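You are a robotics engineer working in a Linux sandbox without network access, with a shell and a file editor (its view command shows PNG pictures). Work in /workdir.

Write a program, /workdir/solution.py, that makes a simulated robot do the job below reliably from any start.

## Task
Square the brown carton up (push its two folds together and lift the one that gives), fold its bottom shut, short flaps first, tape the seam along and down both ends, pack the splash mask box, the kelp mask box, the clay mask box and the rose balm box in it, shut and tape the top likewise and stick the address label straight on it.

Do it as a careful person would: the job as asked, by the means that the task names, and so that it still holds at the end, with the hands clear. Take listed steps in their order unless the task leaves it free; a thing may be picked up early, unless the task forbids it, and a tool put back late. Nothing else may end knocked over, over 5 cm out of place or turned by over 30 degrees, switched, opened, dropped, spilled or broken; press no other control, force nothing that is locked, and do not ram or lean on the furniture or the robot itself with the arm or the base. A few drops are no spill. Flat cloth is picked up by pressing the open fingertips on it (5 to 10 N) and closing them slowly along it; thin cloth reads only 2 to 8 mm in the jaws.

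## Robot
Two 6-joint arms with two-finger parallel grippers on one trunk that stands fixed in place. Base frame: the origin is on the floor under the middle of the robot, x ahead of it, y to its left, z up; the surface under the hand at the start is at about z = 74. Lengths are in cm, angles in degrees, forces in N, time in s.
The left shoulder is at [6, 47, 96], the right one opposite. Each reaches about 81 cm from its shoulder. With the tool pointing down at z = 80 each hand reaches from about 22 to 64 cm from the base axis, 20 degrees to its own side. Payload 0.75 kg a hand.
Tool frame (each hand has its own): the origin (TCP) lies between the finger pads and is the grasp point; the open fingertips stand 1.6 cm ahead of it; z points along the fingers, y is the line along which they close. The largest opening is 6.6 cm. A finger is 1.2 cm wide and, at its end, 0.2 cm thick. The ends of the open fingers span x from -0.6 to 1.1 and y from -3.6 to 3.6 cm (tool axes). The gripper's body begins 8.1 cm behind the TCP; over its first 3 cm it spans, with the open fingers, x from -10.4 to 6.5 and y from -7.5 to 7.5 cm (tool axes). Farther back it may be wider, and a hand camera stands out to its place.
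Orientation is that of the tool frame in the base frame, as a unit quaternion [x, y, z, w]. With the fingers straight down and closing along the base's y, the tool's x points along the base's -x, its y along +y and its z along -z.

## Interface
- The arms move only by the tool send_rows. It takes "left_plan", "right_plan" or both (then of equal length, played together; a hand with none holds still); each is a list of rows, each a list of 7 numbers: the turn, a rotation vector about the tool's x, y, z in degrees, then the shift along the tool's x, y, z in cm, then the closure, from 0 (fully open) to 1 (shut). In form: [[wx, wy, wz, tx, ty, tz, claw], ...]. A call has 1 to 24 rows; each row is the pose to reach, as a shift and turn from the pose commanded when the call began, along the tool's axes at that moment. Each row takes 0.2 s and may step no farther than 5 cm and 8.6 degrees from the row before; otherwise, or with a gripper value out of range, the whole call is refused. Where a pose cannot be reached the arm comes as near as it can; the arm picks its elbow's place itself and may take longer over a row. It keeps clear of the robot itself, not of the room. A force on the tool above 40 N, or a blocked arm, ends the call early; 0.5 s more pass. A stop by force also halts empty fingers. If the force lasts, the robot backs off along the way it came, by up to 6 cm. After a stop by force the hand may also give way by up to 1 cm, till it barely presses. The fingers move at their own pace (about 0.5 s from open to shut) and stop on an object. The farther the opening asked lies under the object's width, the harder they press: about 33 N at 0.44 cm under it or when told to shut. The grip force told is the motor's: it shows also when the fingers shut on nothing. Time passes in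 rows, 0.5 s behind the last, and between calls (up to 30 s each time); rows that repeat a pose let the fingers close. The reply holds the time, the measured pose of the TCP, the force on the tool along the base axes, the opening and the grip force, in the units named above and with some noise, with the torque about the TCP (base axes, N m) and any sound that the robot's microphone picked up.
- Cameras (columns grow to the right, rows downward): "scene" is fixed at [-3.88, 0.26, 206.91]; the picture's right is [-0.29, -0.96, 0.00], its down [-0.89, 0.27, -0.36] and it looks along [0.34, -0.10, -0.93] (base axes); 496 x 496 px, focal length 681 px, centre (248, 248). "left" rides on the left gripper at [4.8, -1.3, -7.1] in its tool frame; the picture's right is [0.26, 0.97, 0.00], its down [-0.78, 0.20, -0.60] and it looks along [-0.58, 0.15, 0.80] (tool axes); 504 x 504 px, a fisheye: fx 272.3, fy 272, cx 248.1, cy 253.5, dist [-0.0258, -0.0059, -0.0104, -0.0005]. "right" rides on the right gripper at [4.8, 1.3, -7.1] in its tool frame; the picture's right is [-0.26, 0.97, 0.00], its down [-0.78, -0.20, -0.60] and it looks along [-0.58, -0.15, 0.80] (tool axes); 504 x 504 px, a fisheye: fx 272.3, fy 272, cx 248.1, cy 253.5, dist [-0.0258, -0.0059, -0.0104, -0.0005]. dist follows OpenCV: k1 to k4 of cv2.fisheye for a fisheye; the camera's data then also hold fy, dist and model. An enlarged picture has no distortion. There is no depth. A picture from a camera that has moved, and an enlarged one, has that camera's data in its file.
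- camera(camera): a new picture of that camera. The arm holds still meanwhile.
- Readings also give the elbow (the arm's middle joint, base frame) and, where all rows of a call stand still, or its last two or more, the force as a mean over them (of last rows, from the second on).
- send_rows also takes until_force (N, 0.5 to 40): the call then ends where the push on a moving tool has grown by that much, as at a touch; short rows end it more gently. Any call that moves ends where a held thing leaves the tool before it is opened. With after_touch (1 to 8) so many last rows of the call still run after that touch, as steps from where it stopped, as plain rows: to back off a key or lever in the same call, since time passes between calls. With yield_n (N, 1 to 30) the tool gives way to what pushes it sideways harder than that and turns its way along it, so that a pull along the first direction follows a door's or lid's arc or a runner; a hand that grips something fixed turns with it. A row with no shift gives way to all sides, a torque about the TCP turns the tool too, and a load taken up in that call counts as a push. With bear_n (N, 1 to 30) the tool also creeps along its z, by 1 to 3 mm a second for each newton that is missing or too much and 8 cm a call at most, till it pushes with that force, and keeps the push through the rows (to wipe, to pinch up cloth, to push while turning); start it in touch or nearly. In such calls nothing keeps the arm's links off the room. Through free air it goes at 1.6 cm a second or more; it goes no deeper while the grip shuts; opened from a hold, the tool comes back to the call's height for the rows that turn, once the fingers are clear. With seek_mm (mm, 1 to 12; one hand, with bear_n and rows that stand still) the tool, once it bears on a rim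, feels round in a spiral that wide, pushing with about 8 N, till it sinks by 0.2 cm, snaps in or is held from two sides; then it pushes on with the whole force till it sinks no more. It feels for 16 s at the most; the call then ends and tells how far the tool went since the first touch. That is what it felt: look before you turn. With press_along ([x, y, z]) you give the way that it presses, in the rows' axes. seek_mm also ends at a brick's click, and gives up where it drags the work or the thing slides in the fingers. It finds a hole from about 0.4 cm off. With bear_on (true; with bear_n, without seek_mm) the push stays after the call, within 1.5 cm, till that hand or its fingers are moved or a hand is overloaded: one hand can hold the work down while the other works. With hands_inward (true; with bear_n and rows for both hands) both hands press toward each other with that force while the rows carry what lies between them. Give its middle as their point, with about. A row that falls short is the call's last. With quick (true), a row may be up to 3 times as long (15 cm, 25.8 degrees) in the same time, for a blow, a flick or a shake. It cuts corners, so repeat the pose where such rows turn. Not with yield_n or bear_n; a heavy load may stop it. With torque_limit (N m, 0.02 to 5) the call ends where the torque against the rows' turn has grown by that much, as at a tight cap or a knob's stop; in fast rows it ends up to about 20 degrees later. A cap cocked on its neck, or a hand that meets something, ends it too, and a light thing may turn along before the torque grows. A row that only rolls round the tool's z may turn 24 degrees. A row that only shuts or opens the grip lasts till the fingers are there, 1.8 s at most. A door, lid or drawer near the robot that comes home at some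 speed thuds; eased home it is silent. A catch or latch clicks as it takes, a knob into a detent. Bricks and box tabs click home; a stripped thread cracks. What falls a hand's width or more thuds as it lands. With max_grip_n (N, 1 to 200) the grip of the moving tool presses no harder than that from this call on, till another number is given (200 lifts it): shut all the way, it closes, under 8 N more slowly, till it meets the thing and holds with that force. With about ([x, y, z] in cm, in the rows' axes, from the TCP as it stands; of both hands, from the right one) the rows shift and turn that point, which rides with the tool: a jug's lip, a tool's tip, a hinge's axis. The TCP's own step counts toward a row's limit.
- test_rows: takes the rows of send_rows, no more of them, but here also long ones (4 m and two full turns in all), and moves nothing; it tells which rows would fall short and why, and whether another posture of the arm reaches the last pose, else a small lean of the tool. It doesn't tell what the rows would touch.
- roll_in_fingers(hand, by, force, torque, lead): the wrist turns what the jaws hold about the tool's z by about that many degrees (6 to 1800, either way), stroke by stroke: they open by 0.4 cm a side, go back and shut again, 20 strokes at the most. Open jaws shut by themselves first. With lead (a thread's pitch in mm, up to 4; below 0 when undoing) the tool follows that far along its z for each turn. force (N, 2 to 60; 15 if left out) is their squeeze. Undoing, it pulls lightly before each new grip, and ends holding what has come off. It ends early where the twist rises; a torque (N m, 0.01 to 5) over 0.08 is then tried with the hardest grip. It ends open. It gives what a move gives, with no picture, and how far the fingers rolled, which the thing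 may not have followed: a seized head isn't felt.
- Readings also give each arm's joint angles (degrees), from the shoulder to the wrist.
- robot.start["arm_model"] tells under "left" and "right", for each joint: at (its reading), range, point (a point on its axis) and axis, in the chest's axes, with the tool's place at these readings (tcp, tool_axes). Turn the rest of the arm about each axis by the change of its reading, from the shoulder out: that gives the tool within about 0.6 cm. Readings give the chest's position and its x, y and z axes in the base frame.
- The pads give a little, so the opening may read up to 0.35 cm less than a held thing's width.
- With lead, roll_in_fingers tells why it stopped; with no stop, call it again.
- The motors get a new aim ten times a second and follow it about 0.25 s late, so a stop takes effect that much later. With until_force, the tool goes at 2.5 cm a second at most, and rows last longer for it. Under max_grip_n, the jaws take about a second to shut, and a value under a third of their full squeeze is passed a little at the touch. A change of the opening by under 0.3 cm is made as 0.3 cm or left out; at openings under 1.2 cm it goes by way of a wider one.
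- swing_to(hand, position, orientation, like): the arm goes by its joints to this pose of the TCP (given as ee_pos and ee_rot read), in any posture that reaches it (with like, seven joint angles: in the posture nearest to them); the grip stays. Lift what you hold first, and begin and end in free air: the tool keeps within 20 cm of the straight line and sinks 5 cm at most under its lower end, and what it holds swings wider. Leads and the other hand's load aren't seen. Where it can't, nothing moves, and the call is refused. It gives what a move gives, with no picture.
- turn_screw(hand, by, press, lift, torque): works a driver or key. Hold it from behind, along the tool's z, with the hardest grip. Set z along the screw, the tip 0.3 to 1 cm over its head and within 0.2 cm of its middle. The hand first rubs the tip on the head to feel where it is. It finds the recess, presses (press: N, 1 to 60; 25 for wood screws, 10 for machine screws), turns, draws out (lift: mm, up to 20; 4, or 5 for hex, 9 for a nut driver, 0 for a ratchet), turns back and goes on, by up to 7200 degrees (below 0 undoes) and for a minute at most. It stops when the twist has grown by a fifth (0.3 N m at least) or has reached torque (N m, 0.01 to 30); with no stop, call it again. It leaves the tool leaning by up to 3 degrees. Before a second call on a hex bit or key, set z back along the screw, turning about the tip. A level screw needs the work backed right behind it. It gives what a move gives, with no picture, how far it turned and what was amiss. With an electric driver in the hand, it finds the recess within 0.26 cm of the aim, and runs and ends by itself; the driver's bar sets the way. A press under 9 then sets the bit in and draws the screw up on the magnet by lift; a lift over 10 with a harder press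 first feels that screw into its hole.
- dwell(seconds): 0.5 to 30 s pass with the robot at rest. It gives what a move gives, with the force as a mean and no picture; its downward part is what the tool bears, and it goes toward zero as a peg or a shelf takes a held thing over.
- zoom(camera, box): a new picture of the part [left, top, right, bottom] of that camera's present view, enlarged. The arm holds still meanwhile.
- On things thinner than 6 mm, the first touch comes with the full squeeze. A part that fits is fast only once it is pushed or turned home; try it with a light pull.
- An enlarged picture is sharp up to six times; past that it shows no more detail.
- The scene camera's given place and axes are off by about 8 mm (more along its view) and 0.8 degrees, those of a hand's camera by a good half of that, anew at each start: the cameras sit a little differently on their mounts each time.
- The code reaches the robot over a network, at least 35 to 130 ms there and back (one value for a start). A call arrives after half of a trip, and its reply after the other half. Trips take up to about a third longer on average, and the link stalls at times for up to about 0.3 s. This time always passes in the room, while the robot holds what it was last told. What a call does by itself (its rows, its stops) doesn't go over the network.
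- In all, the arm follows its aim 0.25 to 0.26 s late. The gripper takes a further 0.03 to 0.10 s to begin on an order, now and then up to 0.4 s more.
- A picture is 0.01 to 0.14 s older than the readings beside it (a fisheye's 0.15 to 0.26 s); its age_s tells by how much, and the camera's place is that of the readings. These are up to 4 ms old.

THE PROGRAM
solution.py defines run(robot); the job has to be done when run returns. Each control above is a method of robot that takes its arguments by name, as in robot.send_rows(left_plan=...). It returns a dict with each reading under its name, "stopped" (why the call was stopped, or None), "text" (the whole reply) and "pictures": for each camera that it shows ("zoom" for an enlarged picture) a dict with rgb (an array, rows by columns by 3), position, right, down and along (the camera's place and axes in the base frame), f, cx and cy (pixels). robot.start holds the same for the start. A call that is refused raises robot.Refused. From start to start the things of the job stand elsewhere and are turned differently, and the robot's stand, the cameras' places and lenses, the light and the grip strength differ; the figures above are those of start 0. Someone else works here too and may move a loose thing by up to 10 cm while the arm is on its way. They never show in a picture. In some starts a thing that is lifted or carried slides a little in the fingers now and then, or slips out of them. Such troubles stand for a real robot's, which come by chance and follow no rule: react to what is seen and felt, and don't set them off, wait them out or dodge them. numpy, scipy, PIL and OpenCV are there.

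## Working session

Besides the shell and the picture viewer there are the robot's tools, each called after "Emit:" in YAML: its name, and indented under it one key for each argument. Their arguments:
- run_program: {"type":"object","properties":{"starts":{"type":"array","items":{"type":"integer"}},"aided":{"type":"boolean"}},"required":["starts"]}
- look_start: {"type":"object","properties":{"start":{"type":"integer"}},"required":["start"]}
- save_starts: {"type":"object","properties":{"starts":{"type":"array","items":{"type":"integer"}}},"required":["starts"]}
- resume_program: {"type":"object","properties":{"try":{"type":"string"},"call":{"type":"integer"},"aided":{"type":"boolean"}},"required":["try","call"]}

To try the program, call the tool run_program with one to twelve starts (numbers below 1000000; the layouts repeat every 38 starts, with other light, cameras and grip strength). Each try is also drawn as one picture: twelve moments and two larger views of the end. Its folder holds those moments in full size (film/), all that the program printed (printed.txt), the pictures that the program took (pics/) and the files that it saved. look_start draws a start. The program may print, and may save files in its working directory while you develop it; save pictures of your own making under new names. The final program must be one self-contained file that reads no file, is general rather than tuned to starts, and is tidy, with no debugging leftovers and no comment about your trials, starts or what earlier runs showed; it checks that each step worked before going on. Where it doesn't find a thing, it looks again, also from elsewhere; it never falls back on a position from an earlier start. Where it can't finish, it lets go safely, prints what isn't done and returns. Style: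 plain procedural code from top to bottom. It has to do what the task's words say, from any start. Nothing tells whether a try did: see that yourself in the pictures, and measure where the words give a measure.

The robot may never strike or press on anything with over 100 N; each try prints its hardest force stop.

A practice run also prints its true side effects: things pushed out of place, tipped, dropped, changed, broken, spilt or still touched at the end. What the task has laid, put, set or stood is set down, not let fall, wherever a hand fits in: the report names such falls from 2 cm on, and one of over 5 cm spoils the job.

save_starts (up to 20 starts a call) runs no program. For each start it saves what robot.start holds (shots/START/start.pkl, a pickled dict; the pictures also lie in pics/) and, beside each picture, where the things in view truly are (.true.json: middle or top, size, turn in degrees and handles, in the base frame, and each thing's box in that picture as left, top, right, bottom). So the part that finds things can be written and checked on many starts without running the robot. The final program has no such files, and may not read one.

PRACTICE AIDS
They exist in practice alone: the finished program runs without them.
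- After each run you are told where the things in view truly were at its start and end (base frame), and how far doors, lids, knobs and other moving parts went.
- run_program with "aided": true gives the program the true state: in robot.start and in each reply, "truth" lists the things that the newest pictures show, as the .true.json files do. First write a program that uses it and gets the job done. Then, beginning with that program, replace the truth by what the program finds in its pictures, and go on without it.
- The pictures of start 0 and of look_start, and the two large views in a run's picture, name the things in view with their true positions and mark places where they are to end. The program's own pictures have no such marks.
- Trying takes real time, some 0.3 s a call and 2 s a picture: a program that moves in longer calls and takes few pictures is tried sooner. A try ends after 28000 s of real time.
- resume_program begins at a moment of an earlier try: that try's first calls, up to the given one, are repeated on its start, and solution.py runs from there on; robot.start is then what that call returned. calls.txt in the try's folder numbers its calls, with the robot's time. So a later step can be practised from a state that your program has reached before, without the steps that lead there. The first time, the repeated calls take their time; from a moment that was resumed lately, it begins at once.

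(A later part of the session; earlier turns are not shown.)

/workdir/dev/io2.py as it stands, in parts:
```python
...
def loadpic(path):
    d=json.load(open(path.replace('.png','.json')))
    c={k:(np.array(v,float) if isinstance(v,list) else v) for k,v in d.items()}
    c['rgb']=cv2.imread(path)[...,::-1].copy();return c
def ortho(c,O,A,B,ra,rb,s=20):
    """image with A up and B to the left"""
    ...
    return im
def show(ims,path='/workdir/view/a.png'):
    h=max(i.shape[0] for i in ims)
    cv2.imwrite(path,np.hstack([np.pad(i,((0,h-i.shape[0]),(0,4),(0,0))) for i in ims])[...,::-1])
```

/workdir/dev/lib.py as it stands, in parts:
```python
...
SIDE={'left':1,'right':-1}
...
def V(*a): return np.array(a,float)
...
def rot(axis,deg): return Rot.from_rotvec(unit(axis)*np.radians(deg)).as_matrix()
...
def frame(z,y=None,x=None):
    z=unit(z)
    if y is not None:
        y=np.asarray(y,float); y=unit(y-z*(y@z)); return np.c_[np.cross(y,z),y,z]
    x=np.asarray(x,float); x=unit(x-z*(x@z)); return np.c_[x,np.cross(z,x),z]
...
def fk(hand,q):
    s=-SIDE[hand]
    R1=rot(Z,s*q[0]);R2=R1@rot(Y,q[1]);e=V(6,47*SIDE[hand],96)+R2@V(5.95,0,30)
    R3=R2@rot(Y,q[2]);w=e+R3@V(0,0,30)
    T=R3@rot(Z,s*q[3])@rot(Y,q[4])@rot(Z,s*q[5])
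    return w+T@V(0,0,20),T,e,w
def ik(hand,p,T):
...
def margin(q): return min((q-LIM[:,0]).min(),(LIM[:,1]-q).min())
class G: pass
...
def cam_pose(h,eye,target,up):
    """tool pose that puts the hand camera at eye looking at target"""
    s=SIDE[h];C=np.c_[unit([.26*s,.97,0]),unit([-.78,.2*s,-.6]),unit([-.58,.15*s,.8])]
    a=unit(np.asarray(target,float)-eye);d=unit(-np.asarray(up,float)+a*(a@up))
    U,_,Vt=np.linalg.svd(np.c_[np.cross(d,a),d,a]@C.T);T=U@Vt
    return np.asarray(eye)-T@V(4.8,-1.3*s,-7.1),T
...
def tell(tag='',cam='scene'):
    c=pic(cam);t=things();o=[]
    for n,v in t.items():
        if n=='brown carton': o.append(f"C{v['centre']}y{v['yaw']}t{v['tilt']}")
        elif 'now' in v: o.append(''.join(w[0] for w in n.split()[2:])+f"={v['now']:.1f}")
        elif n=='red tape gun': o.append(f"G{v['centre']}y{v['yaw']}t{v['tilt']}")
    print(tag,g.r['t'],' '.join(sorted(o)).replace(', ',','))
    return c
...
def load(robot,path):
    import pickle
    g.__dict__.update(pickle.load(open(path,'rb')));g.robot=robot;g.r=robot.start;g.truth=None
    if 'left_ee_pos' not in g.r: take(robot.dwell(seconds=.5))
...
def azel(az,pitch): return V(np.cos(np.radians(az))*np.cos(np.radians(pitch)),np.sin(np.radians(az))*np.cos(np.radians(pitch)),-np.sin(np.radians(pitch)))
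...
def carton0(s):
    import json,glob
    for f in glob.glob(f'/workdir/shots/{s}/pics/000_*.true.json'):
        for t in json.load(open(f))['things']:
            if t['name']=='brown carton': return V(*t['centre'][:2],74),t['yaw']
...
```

```bash
cd /workdir; python3 dev/ba.py 067_start24 067_start11; cat > dev/kin.py <<'E'
import sys,pickle
sys.path.insert(0,'/workdir/dev')
from ba import *
def axes(h,q):
    s=-SIDE[h];R1=rot(Z,s*q[0]);R2=R1@rot(Y,q[1]);sh=V(6,47*SIDE[h],96);e=sh+R2@V(5.95,0,30)
    R3=R2@rot(Y,q[2]);w=e+R3@V(0,0,30);R4=R3@rot(Z,s*q[3]);R5=R4@rot(Y,q[4])
    return np.array([s*Z,R1@Y,R1@Y,s*R3@Z,R4@Y,s*R5@Z]),np.array([sh,sh,e,w,w,w]),e,w,R5@rot(Z,s*q[5])
def grav(h,q):
    A,Pt,e,w,T=axes(h,q);sh=Pt[0]
    M=[((sh+e)/2,.8,1),((e+w)/2,.6,2),(w+T@V(0,0,9),.9,5)]
    return np.array([sum(m*9.8*np.cross((c-Pt[i])/100,-Z)@A[i] for c,m,k in M if k>=i) for i in range(6)])
def design(data,use):
    cols={};nc=len(data)
    def add(name,i,v,sig):
        cols.setdefault(name,[np.zeros((nc,6)),sig])[0][i]=v
    last={}
    for i,(h,m,c) in enumerate(data):
        if m is None:
            for k in range(6): add(f'scene{k}',i,np.eye(6)[k],.8)
            continue
        A,Pt,e,w,T=axes(h,m['q']);o=c['position'];J=np.c_[np.radians(np.cross(A,o-Pt)),A];G=grav(h,m['q'])
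        dq=np.sign(m['q']-last.get(h,m['q']));last[h]=m['q']
        for k in range(6):
            add(f'{h[0]}off{k}',i,J[k],3)
            if 'grav' in use and 0<k<5: add(f'{h[0]}grav{k}',i,J[k]*G[k],2)
            if 'sgn' in use and 0<k<5: add(f'{h[0]}sgn{k}',i,J[k]*np.tanh(G[k]/.1),1)
            if 'gain' in use: add(f'{h[0]}gain{k}',i,J[k]*(m['q'][k]-V(40,20,90,0,70,0)[k])/100,1)
            if 'lash' in use: add(f'{h[0]}lash{k}',i,J[k]*dq[k],1)
            if 'sin' in use:
                add(f'{h[0]}sin{k}',i,J[k]*np.sin(np.radians(m['q'][k])),1);add(f'{h[0]}cos{k}',i,J[k]*np.cos(np.radians(m['q'][k])),1)
        for k in range(3):
            add(f'{h[0]}mp{k}',i,np.r_[T[:,k],0,0,0],.4);add(f'{h[0]}mr{k}',i,np.r_[0,0,0,T[:,k]],.4)
            if 'base' in use:
                add(f'{h[0]}bp{k}',i,np.eye(6)[k],.5);add(f'{h[0]}br{k}',i,np.r_[np.radians(np.cross(np.eye(3)[k],o-Pt[0])),np.eye(3)[k]],1)
    return list(cols),np.stack([v[0].ravel() for v in cols.values()],1),np.array([v[1] for v in cols.values()])
if __name__=='__main__':
  for run in sys.argv[1:]:
    data,O,D,cam,pt,e,P,err,H=pickle.load(open(f'/workdir/runs/{run}/ba.pkl','rb'));nc=len(O)
    for use in ('','grav','grav sgn','grav gain','grav lash','grav sin','grav base'):
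        names,L,sig=design(data,use)
        Gg=np.stack([np.tile(np.eye(6)[k],nc) for k in range(3)]+[np.c_[np.radians(np.cross(np.eye(3)[k],O-O.mean(0))),np.tile(np.eye(3)[k],(nc,1))].ravel() for k in range(3)]+[np.c_[O-O.mean(0),0*O].ravel()/100],1)
        L2=np.c_[L,Gg];s2=np.r_[sig,[9]*7];w=np.tile([1/.1]*3+[1/.15]*3,nc)
        x=np.linalg.solve((L2.T*w**2)@L2+np.diag(1/s2**2),(L2.T*w**2)@e.ravel());r=(e.ravel()-L2@x).reshape(nc,6)[1:]
        print(run,use,'rms pos %.2f rot %.2f'%(np.sqrt((r[:,:3]**2).sum(1).mean()),np.sqrt((r[:,3:]**2).sum(1).mean())),'gauge',x[-7:])
        if use in ('grav','grav sgn'):
            for key in sorted({n[:-1] for n in names}):
                if use=='grav' or 'sgn' in key or 'grav' in key: print('   ',key,np.array([v for n,v in zip(names,x) if n[:-1]==key]))
E
python3 dev/kin.py 067_start5 067_start24 067_start11
```

```text
067_start24 12299 1774 med 0.08972319847110533 0.7163997072932758 4.408886432647705
12899 1772 med 0.08633401947405368 0.7618420032560663 6.389073610305786
067_start11 12975 1843 med 0.0903577345512374 0.725626204238921 5.7229321002960205
14923 2039 med 0.08885825648666237 0.7665348790457682 8.457184791564941
067_start5  rms pos 0.09 rot 0.16 gauge [-0.31  0.21  0.32  0.17 -0.71  0.34  0.61]
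067_start5 grav rms pos 0.08 rot 0.11 gauge [-0.29  0.27  0.26  0.21 -0.65  0.39  0.53]
    lgrav [ 0.   -0.05 -0.36 -0.22]
    lmp [-0.47  0.42  0.31]
    lmr [-0.39 -0.03 -0.05]
    loff [ 0.01 -0.04 -0.26  2.07 -1.03  1.36]
    rgrav [ 0.02 -0.09  0.12  0.27]
    rmp [-0.46 -0.31  0.68]
    rmr [0.11 0.15 0.07]
    roff [-0.78 -0.39  0.14  0.51  2.18  2.9 ]
    scene [-0.4   0.12  0.46 -0.91 -1.29 -0.94]
067_start5 grav sgn rms pos 0.08 rot 0.11 gauge [-0.29  0.27  0.26  0.21 -0.65  0.39  0.54]
    lgrav [ 0.   -0.05 -0.34 -0.34]
    lsgn [-0.   -0.03 -0.01  0.04]
    rgrav [ 0.02 -0.08  0.23  0.34]
    rsgn [-0.04  0.01 -0.05 -0.03]
067_start5 grav gain rms pos 0.07 rot 0.11 gauge [-0.32  0.25  0.29  0.22 -0.67  0.37  0.67]
067_start5 grav lash rms pos 0.08 rot 0.11 gauge [-0.29  0.27  0.26  0.21 -0.65  0.38  0.55]
067_start5 grav sin rms pos 0.07 rot 0.11 gauge [-0.32  0.25  0.3   0.22 -0.68  0.37  0.7 ]
067_start5 grav base rms pos 0.07 rot 0.10 gauge [-0.4   0.17  0.65  0.02 -1.18  0.11  0.36]
067_start24  rms pos 0.10 rot 0.15 gauge [ 0.    0.76  0.11  0.03 -0.82  0.22 -0.29]
067_start24 grav rms pos 0.09 rot 0.13 gauge [ 0.03  0.75  0.12  0.03 -0.84  0.21 -0.31]
    lgrav [ 0.03  0.02 -0.09 -0.18]
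    lmp [-0.14 -0.04 -0.25]
    lmr [ 0.01 -0.22 -0.02]
    loff [ 1.    0.5  -0.42 -1.7  -0.88  1.23]
    rgrav [ 0.01 -0.14  0.17  0.17]
    rmp [ 0.17 -0.58 -0.29]
    rmr [0.49 0.3  0.09]
    roff [-1.14  0.44  0.31  1.87  1.67  1.76]
    scene [ 0.64 -0.5  -0.87 -0.22  0.48 -0.35]
067_start24 grav sgn rms pos 0.09 rot 0.13 gauge [ 0.02  0.75  0.11  0.03 -0.84  0.21 -0.32]
    lgrav [ 0.03  0.01 -0.3  -0.11]
    lsgn [ 0.05 -0.04  0.1  -0.02]
    rgrav [ 0.01 -0.14  0.26  0.1 ]
    rsgn [ 0.04  0.03 -0.05  0.02]
067_start24 grav gain rms pos 0.09 rot 0.13 gauge [ 0.02  0.74  0.1   0.04 -0.82  0.19 -0.37]
067_start24 grav lash rms pos 0.09 rot 0.12 gauge [ 0.03  0.74  0.1   0.03 -0.82  0.2  -0.31]
067_start24 grav sin rms pos 0.09 rot 0.12 gauge [ 0.02  0.74  0.09  0.04 -0.81  0.2  -0.38]
067_start24 grav base rms pos 0.08 rot 0.12 gauge [ 0.15  0.56 -0.19  0.02 -0.48 -0.06 -0.34]
067_start11  rms pos 0.16 rot 0.18 gauge [ 0.09 -0.2  -0.48  0.05 -0.73  0.45 -1.24]
067_start11 grav rms pos 0.15 rot 0.15 gauge [ 0.03 -0.16 -0.58  0.08 -0.54  0.51 -1.33]
    lgrav [-0.04  0.1  -0.41 -0.41]
    lmp [-0.42 -0.29  0.02]
    lmr [ 0.02 -0.16  0.02]
    loff [-1.18 -0.5   0.08  2.27  1.22 -0.14]
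    rgrav [-0.   -0.   -0.24 -0.14]
    rmp [-0.22  0.47 -0.75]
    rmr [ 0.02 -0.35 -0.02]
    roff [-0.56 -0.51 -0.24  3.05  0.34  1.21]
    scene [-0.5   0.58 -0.19 -0.31 -0.9   0.67]
067_start11 grav sgn rms pos 0.15 rot 0.15 gauge [ 0.02 -0.16 -0.58  0.08 -0.55  0.5  -1.32]
    lgrav [-0.04  0.1  -0.47 -0.34]
    lsgn [-0.05  0.01  0.03 -0.03]
    rgrav [-0.    0.   -0.28 -0.45]
    rsgn [-0.05 -0.03  0.02  0.11]
067_start11 grav gain rms pos 0.11 rot 0.15 gauge [ 0.02 -0.22 -0.55  0.03 -0.58  0.5  -1.07]
067_start11 grav lash rms pos 0.14 rot 0.15 gauge [ 0.03 -0.17 -0.58  0.07 -0.57  0.5  -1.3 ]
067_start11 grav sin rms pos 0.11 rot 0.14 gauge [ 0.02 -0.22 -0.57  0.03 -0.57  0.5  -1.07]
067_start11 grav base rms pos 0.08 rot 0.12 gauge [-0.09 -0.03 -0.2  -0.11 -1.04  0.65 -1.97]
```

```bash
cd /workdir
cat > dev/lay.py <<'E'
import sys,json,glob
sys.path.insert(0,'/workdir/dev')
from lib import *
W=np.full((5*300,8*250,3),255,np.uint8)
for s in range(38):
    t={}
    for f in glob.glob(f'/workdir/shots/{s}/pics/000_*.true.json'):
        for k in json.load(open(f))['things']: t[k['name']]=k
    ox,oy=(s%8)*250,(s//8)*300
    px=lambda p:(int(ox+105-p[1]*2.1),int(oy+280-p[0]*3*0.7-40))
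    def rect(c,yaw,a0,a1,b,col):
        u=azel(yaw,0)[:2];v=V(-u[1],u[0]);c=V(*c[:2])
        cv2.fillPoly(W,[np.array([px(c+u*a+v*k*b) for a,k in ((a0,1),(a1,1),(a1,-1),(a0,-1))])],col)
    for h in (47,-47): cv2.circle(W[oy:oy+300,ox:ox+250],tuple(np.subtract(px((6,h)),(ox,oy)).tolist()),int(60*2.1),(200,200,200))
    cv2.putText(W,str(s),(ox+5,oy+60),0,.6,(0,0,0))
    c=t.get('brown carton')
    if c: rect(c['centre'],c['yaw'],-11,25.9,12.95,(90,150,200))
    for n,col in (('splash mask box',(230,180,90)),('kelp mask box',(40,140,40)),('clay mask box',(120,220,230)),('rose balm box',(180,130,250)),('label feeder',(50,50,50)),('red tape gun',(0,0,220))):
        if n in t: k=t[n];rect(k['centre'],k['yaw'],-k['size'][0]/2,k['size'][0]/2,k['size'][1]/2,col)
    if 'small pink bowl' in t: y=t['small pink bowl']['centre'];cv2.line(W,px((y[0]-11.2,y[1]-11.7)),px((80,y[1]-11.7)),(0,160,0));cv2.line(W,px((y[0]-11.2,y[1]-11.7)),px((y[0]-11.2,-60)),(0,160,0))
    cv2.circle(W,px((46,-3)),2,(0,0,255),-1)
    f=t.get('label feeder');print(s,c and (c['centre'][:2],c['yaw']),'F',f and (f['centre'][:2],f['yaw']),[n.split()[0] for n in ('splash mask box','kelp mask box','clay mask box','rose balm box') if n not in t])
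cv2.imwrite('/workdir/view/a.png',np.vstack([W[i*300+40:i*300+230] for i in range(5)]))
E
python3 dev/lay.py
```

```text
0 ([37.4, -19.7], -78.0) F ([56.4, 14.1], -104.0) []
1 ([47.4, -12.4], -111.0) F None []
2 ([41.2, -8.3], -90.0) F ([55.3, 22.7], -90.0) []
3 ([41.1, -11.6], -101.0) F ([51.2, 27.0], -90.0) []
4 ([46.2, -23.3], -90.0) F ([60.3, 7.7], -90.0) []
5 ([46.5, -20.0], -88.0) F ([57.0, 15.9], -88.0) []
6 None F None []
7 ([44.7, -7.8], -78.0) F ([62.3, 26.3], -72.0) []
8 ([47.6, -16.4], -70.0) F ([65.2, 15.6], -98.0) []
9 ([45.2, -33.2], -79.0) F ([57.2, 6.7], -96.0) []
10 ([51.9, -24.6], -72.0) F ([58.6, 11.5], -80.0) []
11 ([41.3, -9.1], -103.0) F ([53.0, 23.0], -80.0) []
12 None F None []
13 ([40.9, -7.4], -69.0) F ([59.7, 31.5], -79.0) []
14 ([44.9, -5.8], -74.0) F ([52.2, 28.9], -99.0) []
15 ([39.7, -10.3], -53.0) F ([56.5, 25.5], -85.0) []
16 ([39.7, -21.3], -94.0) F ([58.3, 16.5], -80.0) []
17 ([41.2, -8.3], -90.0) F ([55.3, 22.7], -90.0) []
18 ([40.1, -18.0], -100.0) F ([60.1, 13.5], -79.0) []
19 ([34.6, -9.3], -66.0) F ([50.6, 25.2], -96.0) []
20 ([54.2, -19.6], -81.0) F None []
21 None F ([65.3, 12.7], -90.0) []
22 None F ([60.3, 12.7], -90.0) []
23 ([44.6, -10.0], -74.0) F None []
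24 ([46.2, -3.3], -90.0) F ([60.3, 27.7], -90.0) []
25 ([44.8, -13.9], -83.0) F None []
26 ([39.5, -14.1], -88.0) F ([57.7, 18.9], -93.0) []
27 None F ([65.6, 22.9], -93.0) []
28 ([43.8, -16.1], -103.0) F ([55.7, 19.9], -91.0) []
29 None F None []
30 ([34.8, -17.3], -91.0) F ([58.2, 12.9], -102.0) []
31 ([41.7, -9.8], -85.0) F ([54.9, 26.4], -81.0) []
32 ([41.7, -12.3], -76.0) F ([57.3, 25.0], -68.0) []
33 ([44.0, -7.3], -86.0) F ([59.7, 31.4], -95.0) []
34 None F ([53.5, 15.1], -93.0) []
35 ([43.2, -21.4], -85.0) F None []
36 None F ([60.3, 7.7], -90.0) []
37 ([52.2, -25.2], -76.0) F ([60.0, 9.1], -101.0) []
```

View /workdir/view/a.png

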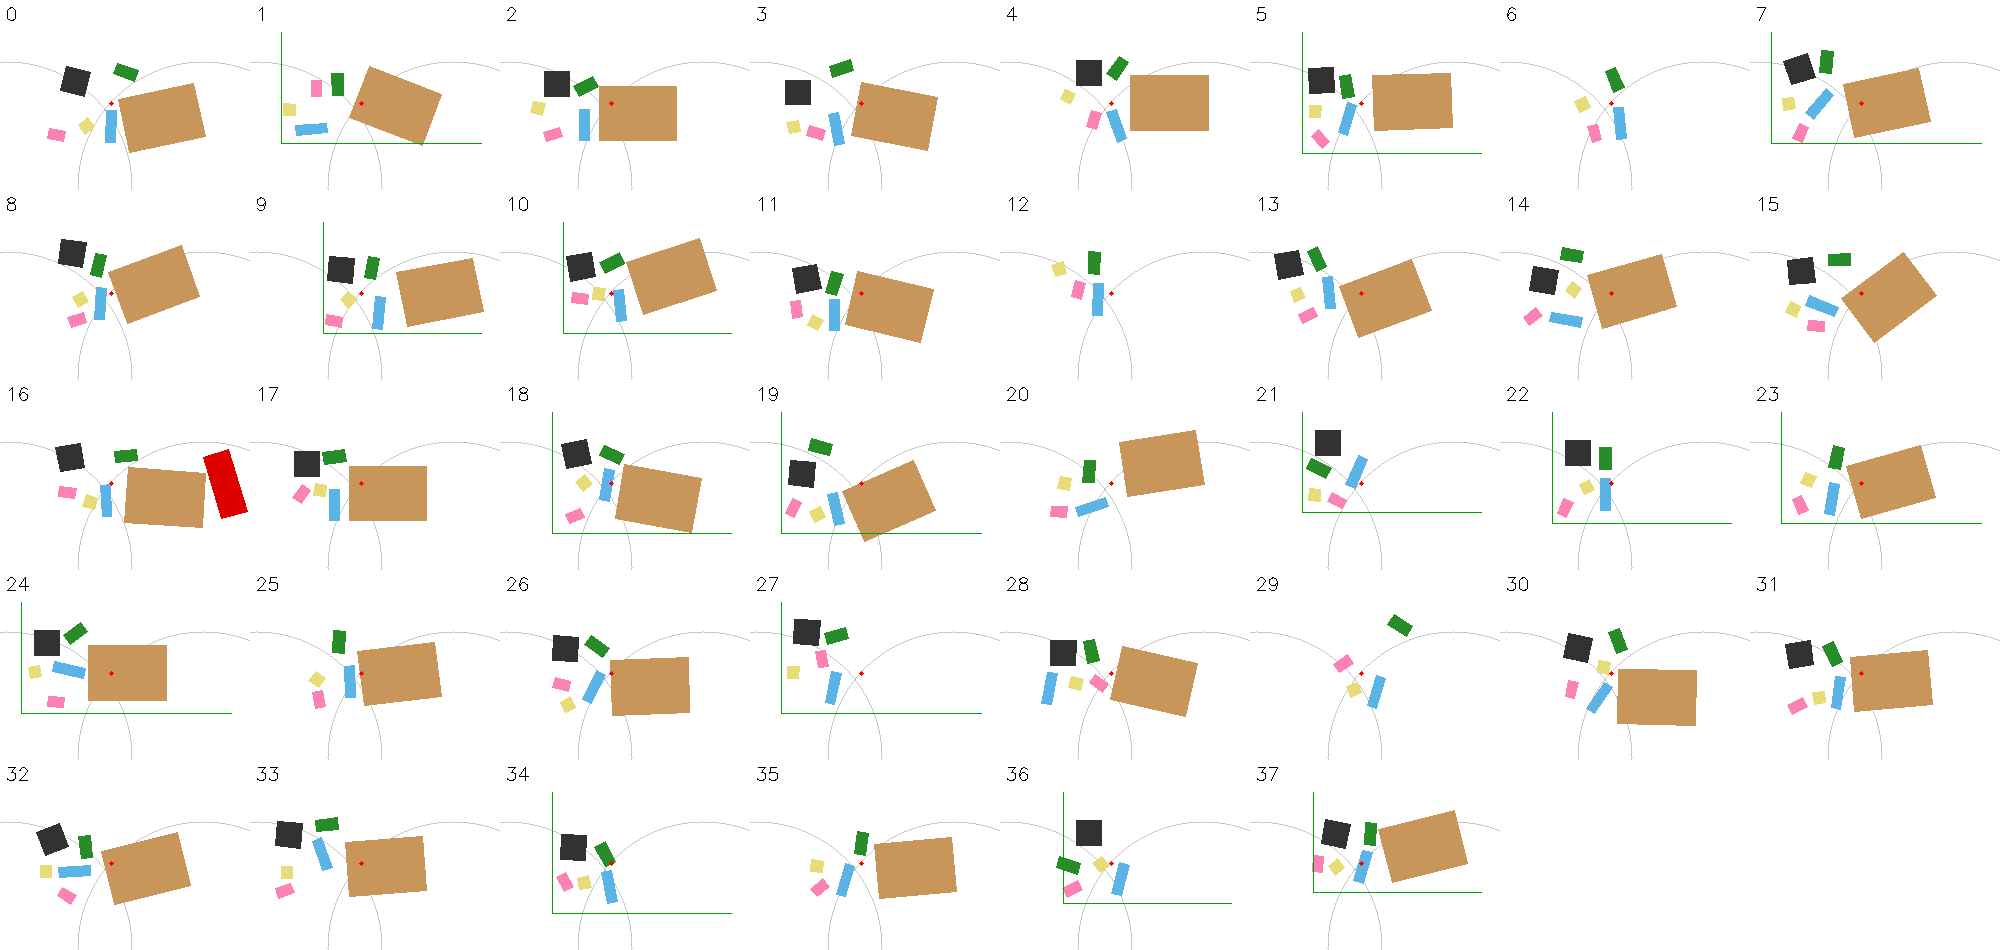

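```bash
cd /workdir
cat > dev/choose.py <<'E'
import sys
sys.path.insert(0,'/workdir/dev')
from kin import *
rng=np.random.default_rng(1)
def cand(h,n):
    s=SIDE[h];Q=[]
    while len(Q)<n:
        p=V(rng.uniform(26,52),rng.uniform(-8,38)*s,rng.uniform(96,112))
        tg=V(rng.uniform(52,72),rng.uniform(-12,12),76)
        T=cam_pose(h,p,tg,azel(rng.uniform(-180,180),0))[1]
        for q in ik(h,p,T):
            if margin(q)>12 and 25<q[4]<110 and abs(q[3])<95 and abs(q[5])<140 and q[2]>30 and fk(h,q)[3][0]>18 and T[2,2]<-.35 and np.linalg.norm(p-tg)<45: Q.append(q);break
    return Q
def rows(h,q):
    A,Pt,e,w,T=axes(h,q);o=w+T@V(4.8,-1.3*SIDE[h],12.9);J=np.zeros((6,31));k=0 if h=='left' else 12
    J[:,k:k+6]=np.c_[np.radians(np.cross(A,o-Pt)),A].T;J[:3,k+6:k+9]=T;J[3:,k+9:k+12]=T
    r=o-V(60,0,76);J[:3,24:27]=np.eye(3);J[:3,27:30]=np.radians(np.cross(np.eye(3),r)).T;J[3:,27:30]=np.eye(3);J[:3,30]=r/100
    return J/V(.1,.1,.1,.12,.12,.12)[:,None]
sig=np.r_[np.tile([.8,.6,.5,2,2,2,.4,.4,.4,.25,.25,.25],2),[9]*7]
W=[]
for h in SIDE:
    for p in (V(40,0,76),V(45,-8,92),V(35,20*SIDE[h],78)):
        for T in (frame(azel(-50*SIDE[h],60),y=X),frame(azel(0,50),y=Y)):
            for q in ik(h,p,T)[:1]:
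                A,Pt=axes(h,q)[:2];J=np.zeros((3,31));k=0 if h=='left' else 12;J[:,k:k+6]=np.radians(np.cross(A,p-Pt)).T;W.append(J)
W=np.vstack(W)
C=cand('left',500);info=[rows('left',q).T@rows('left',q)+rows('right',q).T@rows('right',q) for q in C]
cost=lambda S:np.sqrt(np.trace(W@np.linalg.inv(np.diag(1/sig**2)+sum(info[i] for i in S))@W.T)/len(W)*3)
for N in (8,12):
    S=list(range(N))
    for _ in range(3):
        for k in range(N): S[k]=min((i for i in range(len(C)) if i not in S),key=lambda i:cost(S[:k]+[i]+S[k+1:]))
    print(N,cost(S),cost(range(N)))
Q=[C[i] for i in S];q=V(30,0,95,0,85,30);o=[]
while Q: q=Q.pop(min(range(len(Q)),key=lambda i:np.abs(Q[i]-q).max()));o.append(q)
for a,b in zip(o[:1]+o,o):
    print(tuple(int(round(v)) for v in b),fk('left',b)[0],fk('left',b)[1][:,2],'minz %.0f maxx %.0f'%(min(fk('left',a+(b-a)*t)[0][2] for t in np.linspace(0,1,11)),max(fk('left',a+(b-a)*t)[0][0] for t in np.linspace(0,1,11))))
E
python3 dev/choose.py
```

```text
8 0.095675240478888 0.1313873594623954
12 0.07834480651281467 0.09952652454944781
(76, 40, 51, -28, 94, 30) [27.97 -1.15 97.01] [ 0.44  0.21 -0.88] minz 97 maxx 28
(62, 54, 34, -53, 93, -35) [47.21  4.08 97.72] [ 0.69  0.4  -0.61] minz 97 maxx 47
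(68, 39, 51, -62, 72, -134) [ 43.77  -2.29 107.23] [ 0.89  0.01 -0.45] minz 98 maxx 47
(75, 39, 57, -69, 75, -135) [ 38.22  -3.95 104.91] [ 0.93  0.03 -0.38] minz 105 maxx 44
(4, 32, 68, 49, 110, -24) [ 46.6   29.6  101.99] [-0.49 -0.68 -0.54] minz 93 maxx 47
(7, 35, 50, 54, 106, 28) [ 51.25  25.97 108.32] [-0.31 -0.75 -0.59] minz 102 maxx 51
(6, 16, 91, 73, 72, 56) [ 51.06  24.2  107.36] [ 0.13 -0.92 -0.36] minz 107 maxx 51
(13, -31, 144, 56, 53, -12) [27.12 28.61 99.99] [ 0.22 -0.73 -0.65] minz 100 maxx 51
(-3, -15, 144, 79, 65, -26) [32.6  30.51 99.64] [ 0.26 -0.88 -0.4 ] minz 100 maxx 33
(47, -24, 140, -47, 45, -13) [33.06 33.   97.88] [ 0.67  0.04 -0.74] minz 91 maxx 33
(70, 26, 56, -11, 69, 107) [ 29.3   -5.84 107.46] [ 0.33 -0.39 -0.86] minz 98 maxx 36
(71, 20, 79, -36, 51, 139) [ 32.87  -2.7  102.96] [ 0.6  -0.34 -0.72] minz 103 maxx 33
```

```bash
cd /workdir; cat > dev/col.py <<'E'
import sys,json,glob
sys.path.insert(0,'/workdir/dev')
from io2 import *
ims=[]
for s in range(38):
    c=loadpic(f'/workdir/shots/{s}/pics/000_scene.png')
    ims.append(ortho(c,V(0,0,76),X,Y,(18,80),(-65,45),s=3))
W=np.vstack([np.hstack(ims[i:i+6]) for i in range(0,36,6)]);cv2.imwrite('view/a.png',W[...,::-1]);print(W.shape)
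E
python3 dev/col.py
```

```text
(1116, 1980, 3)
```

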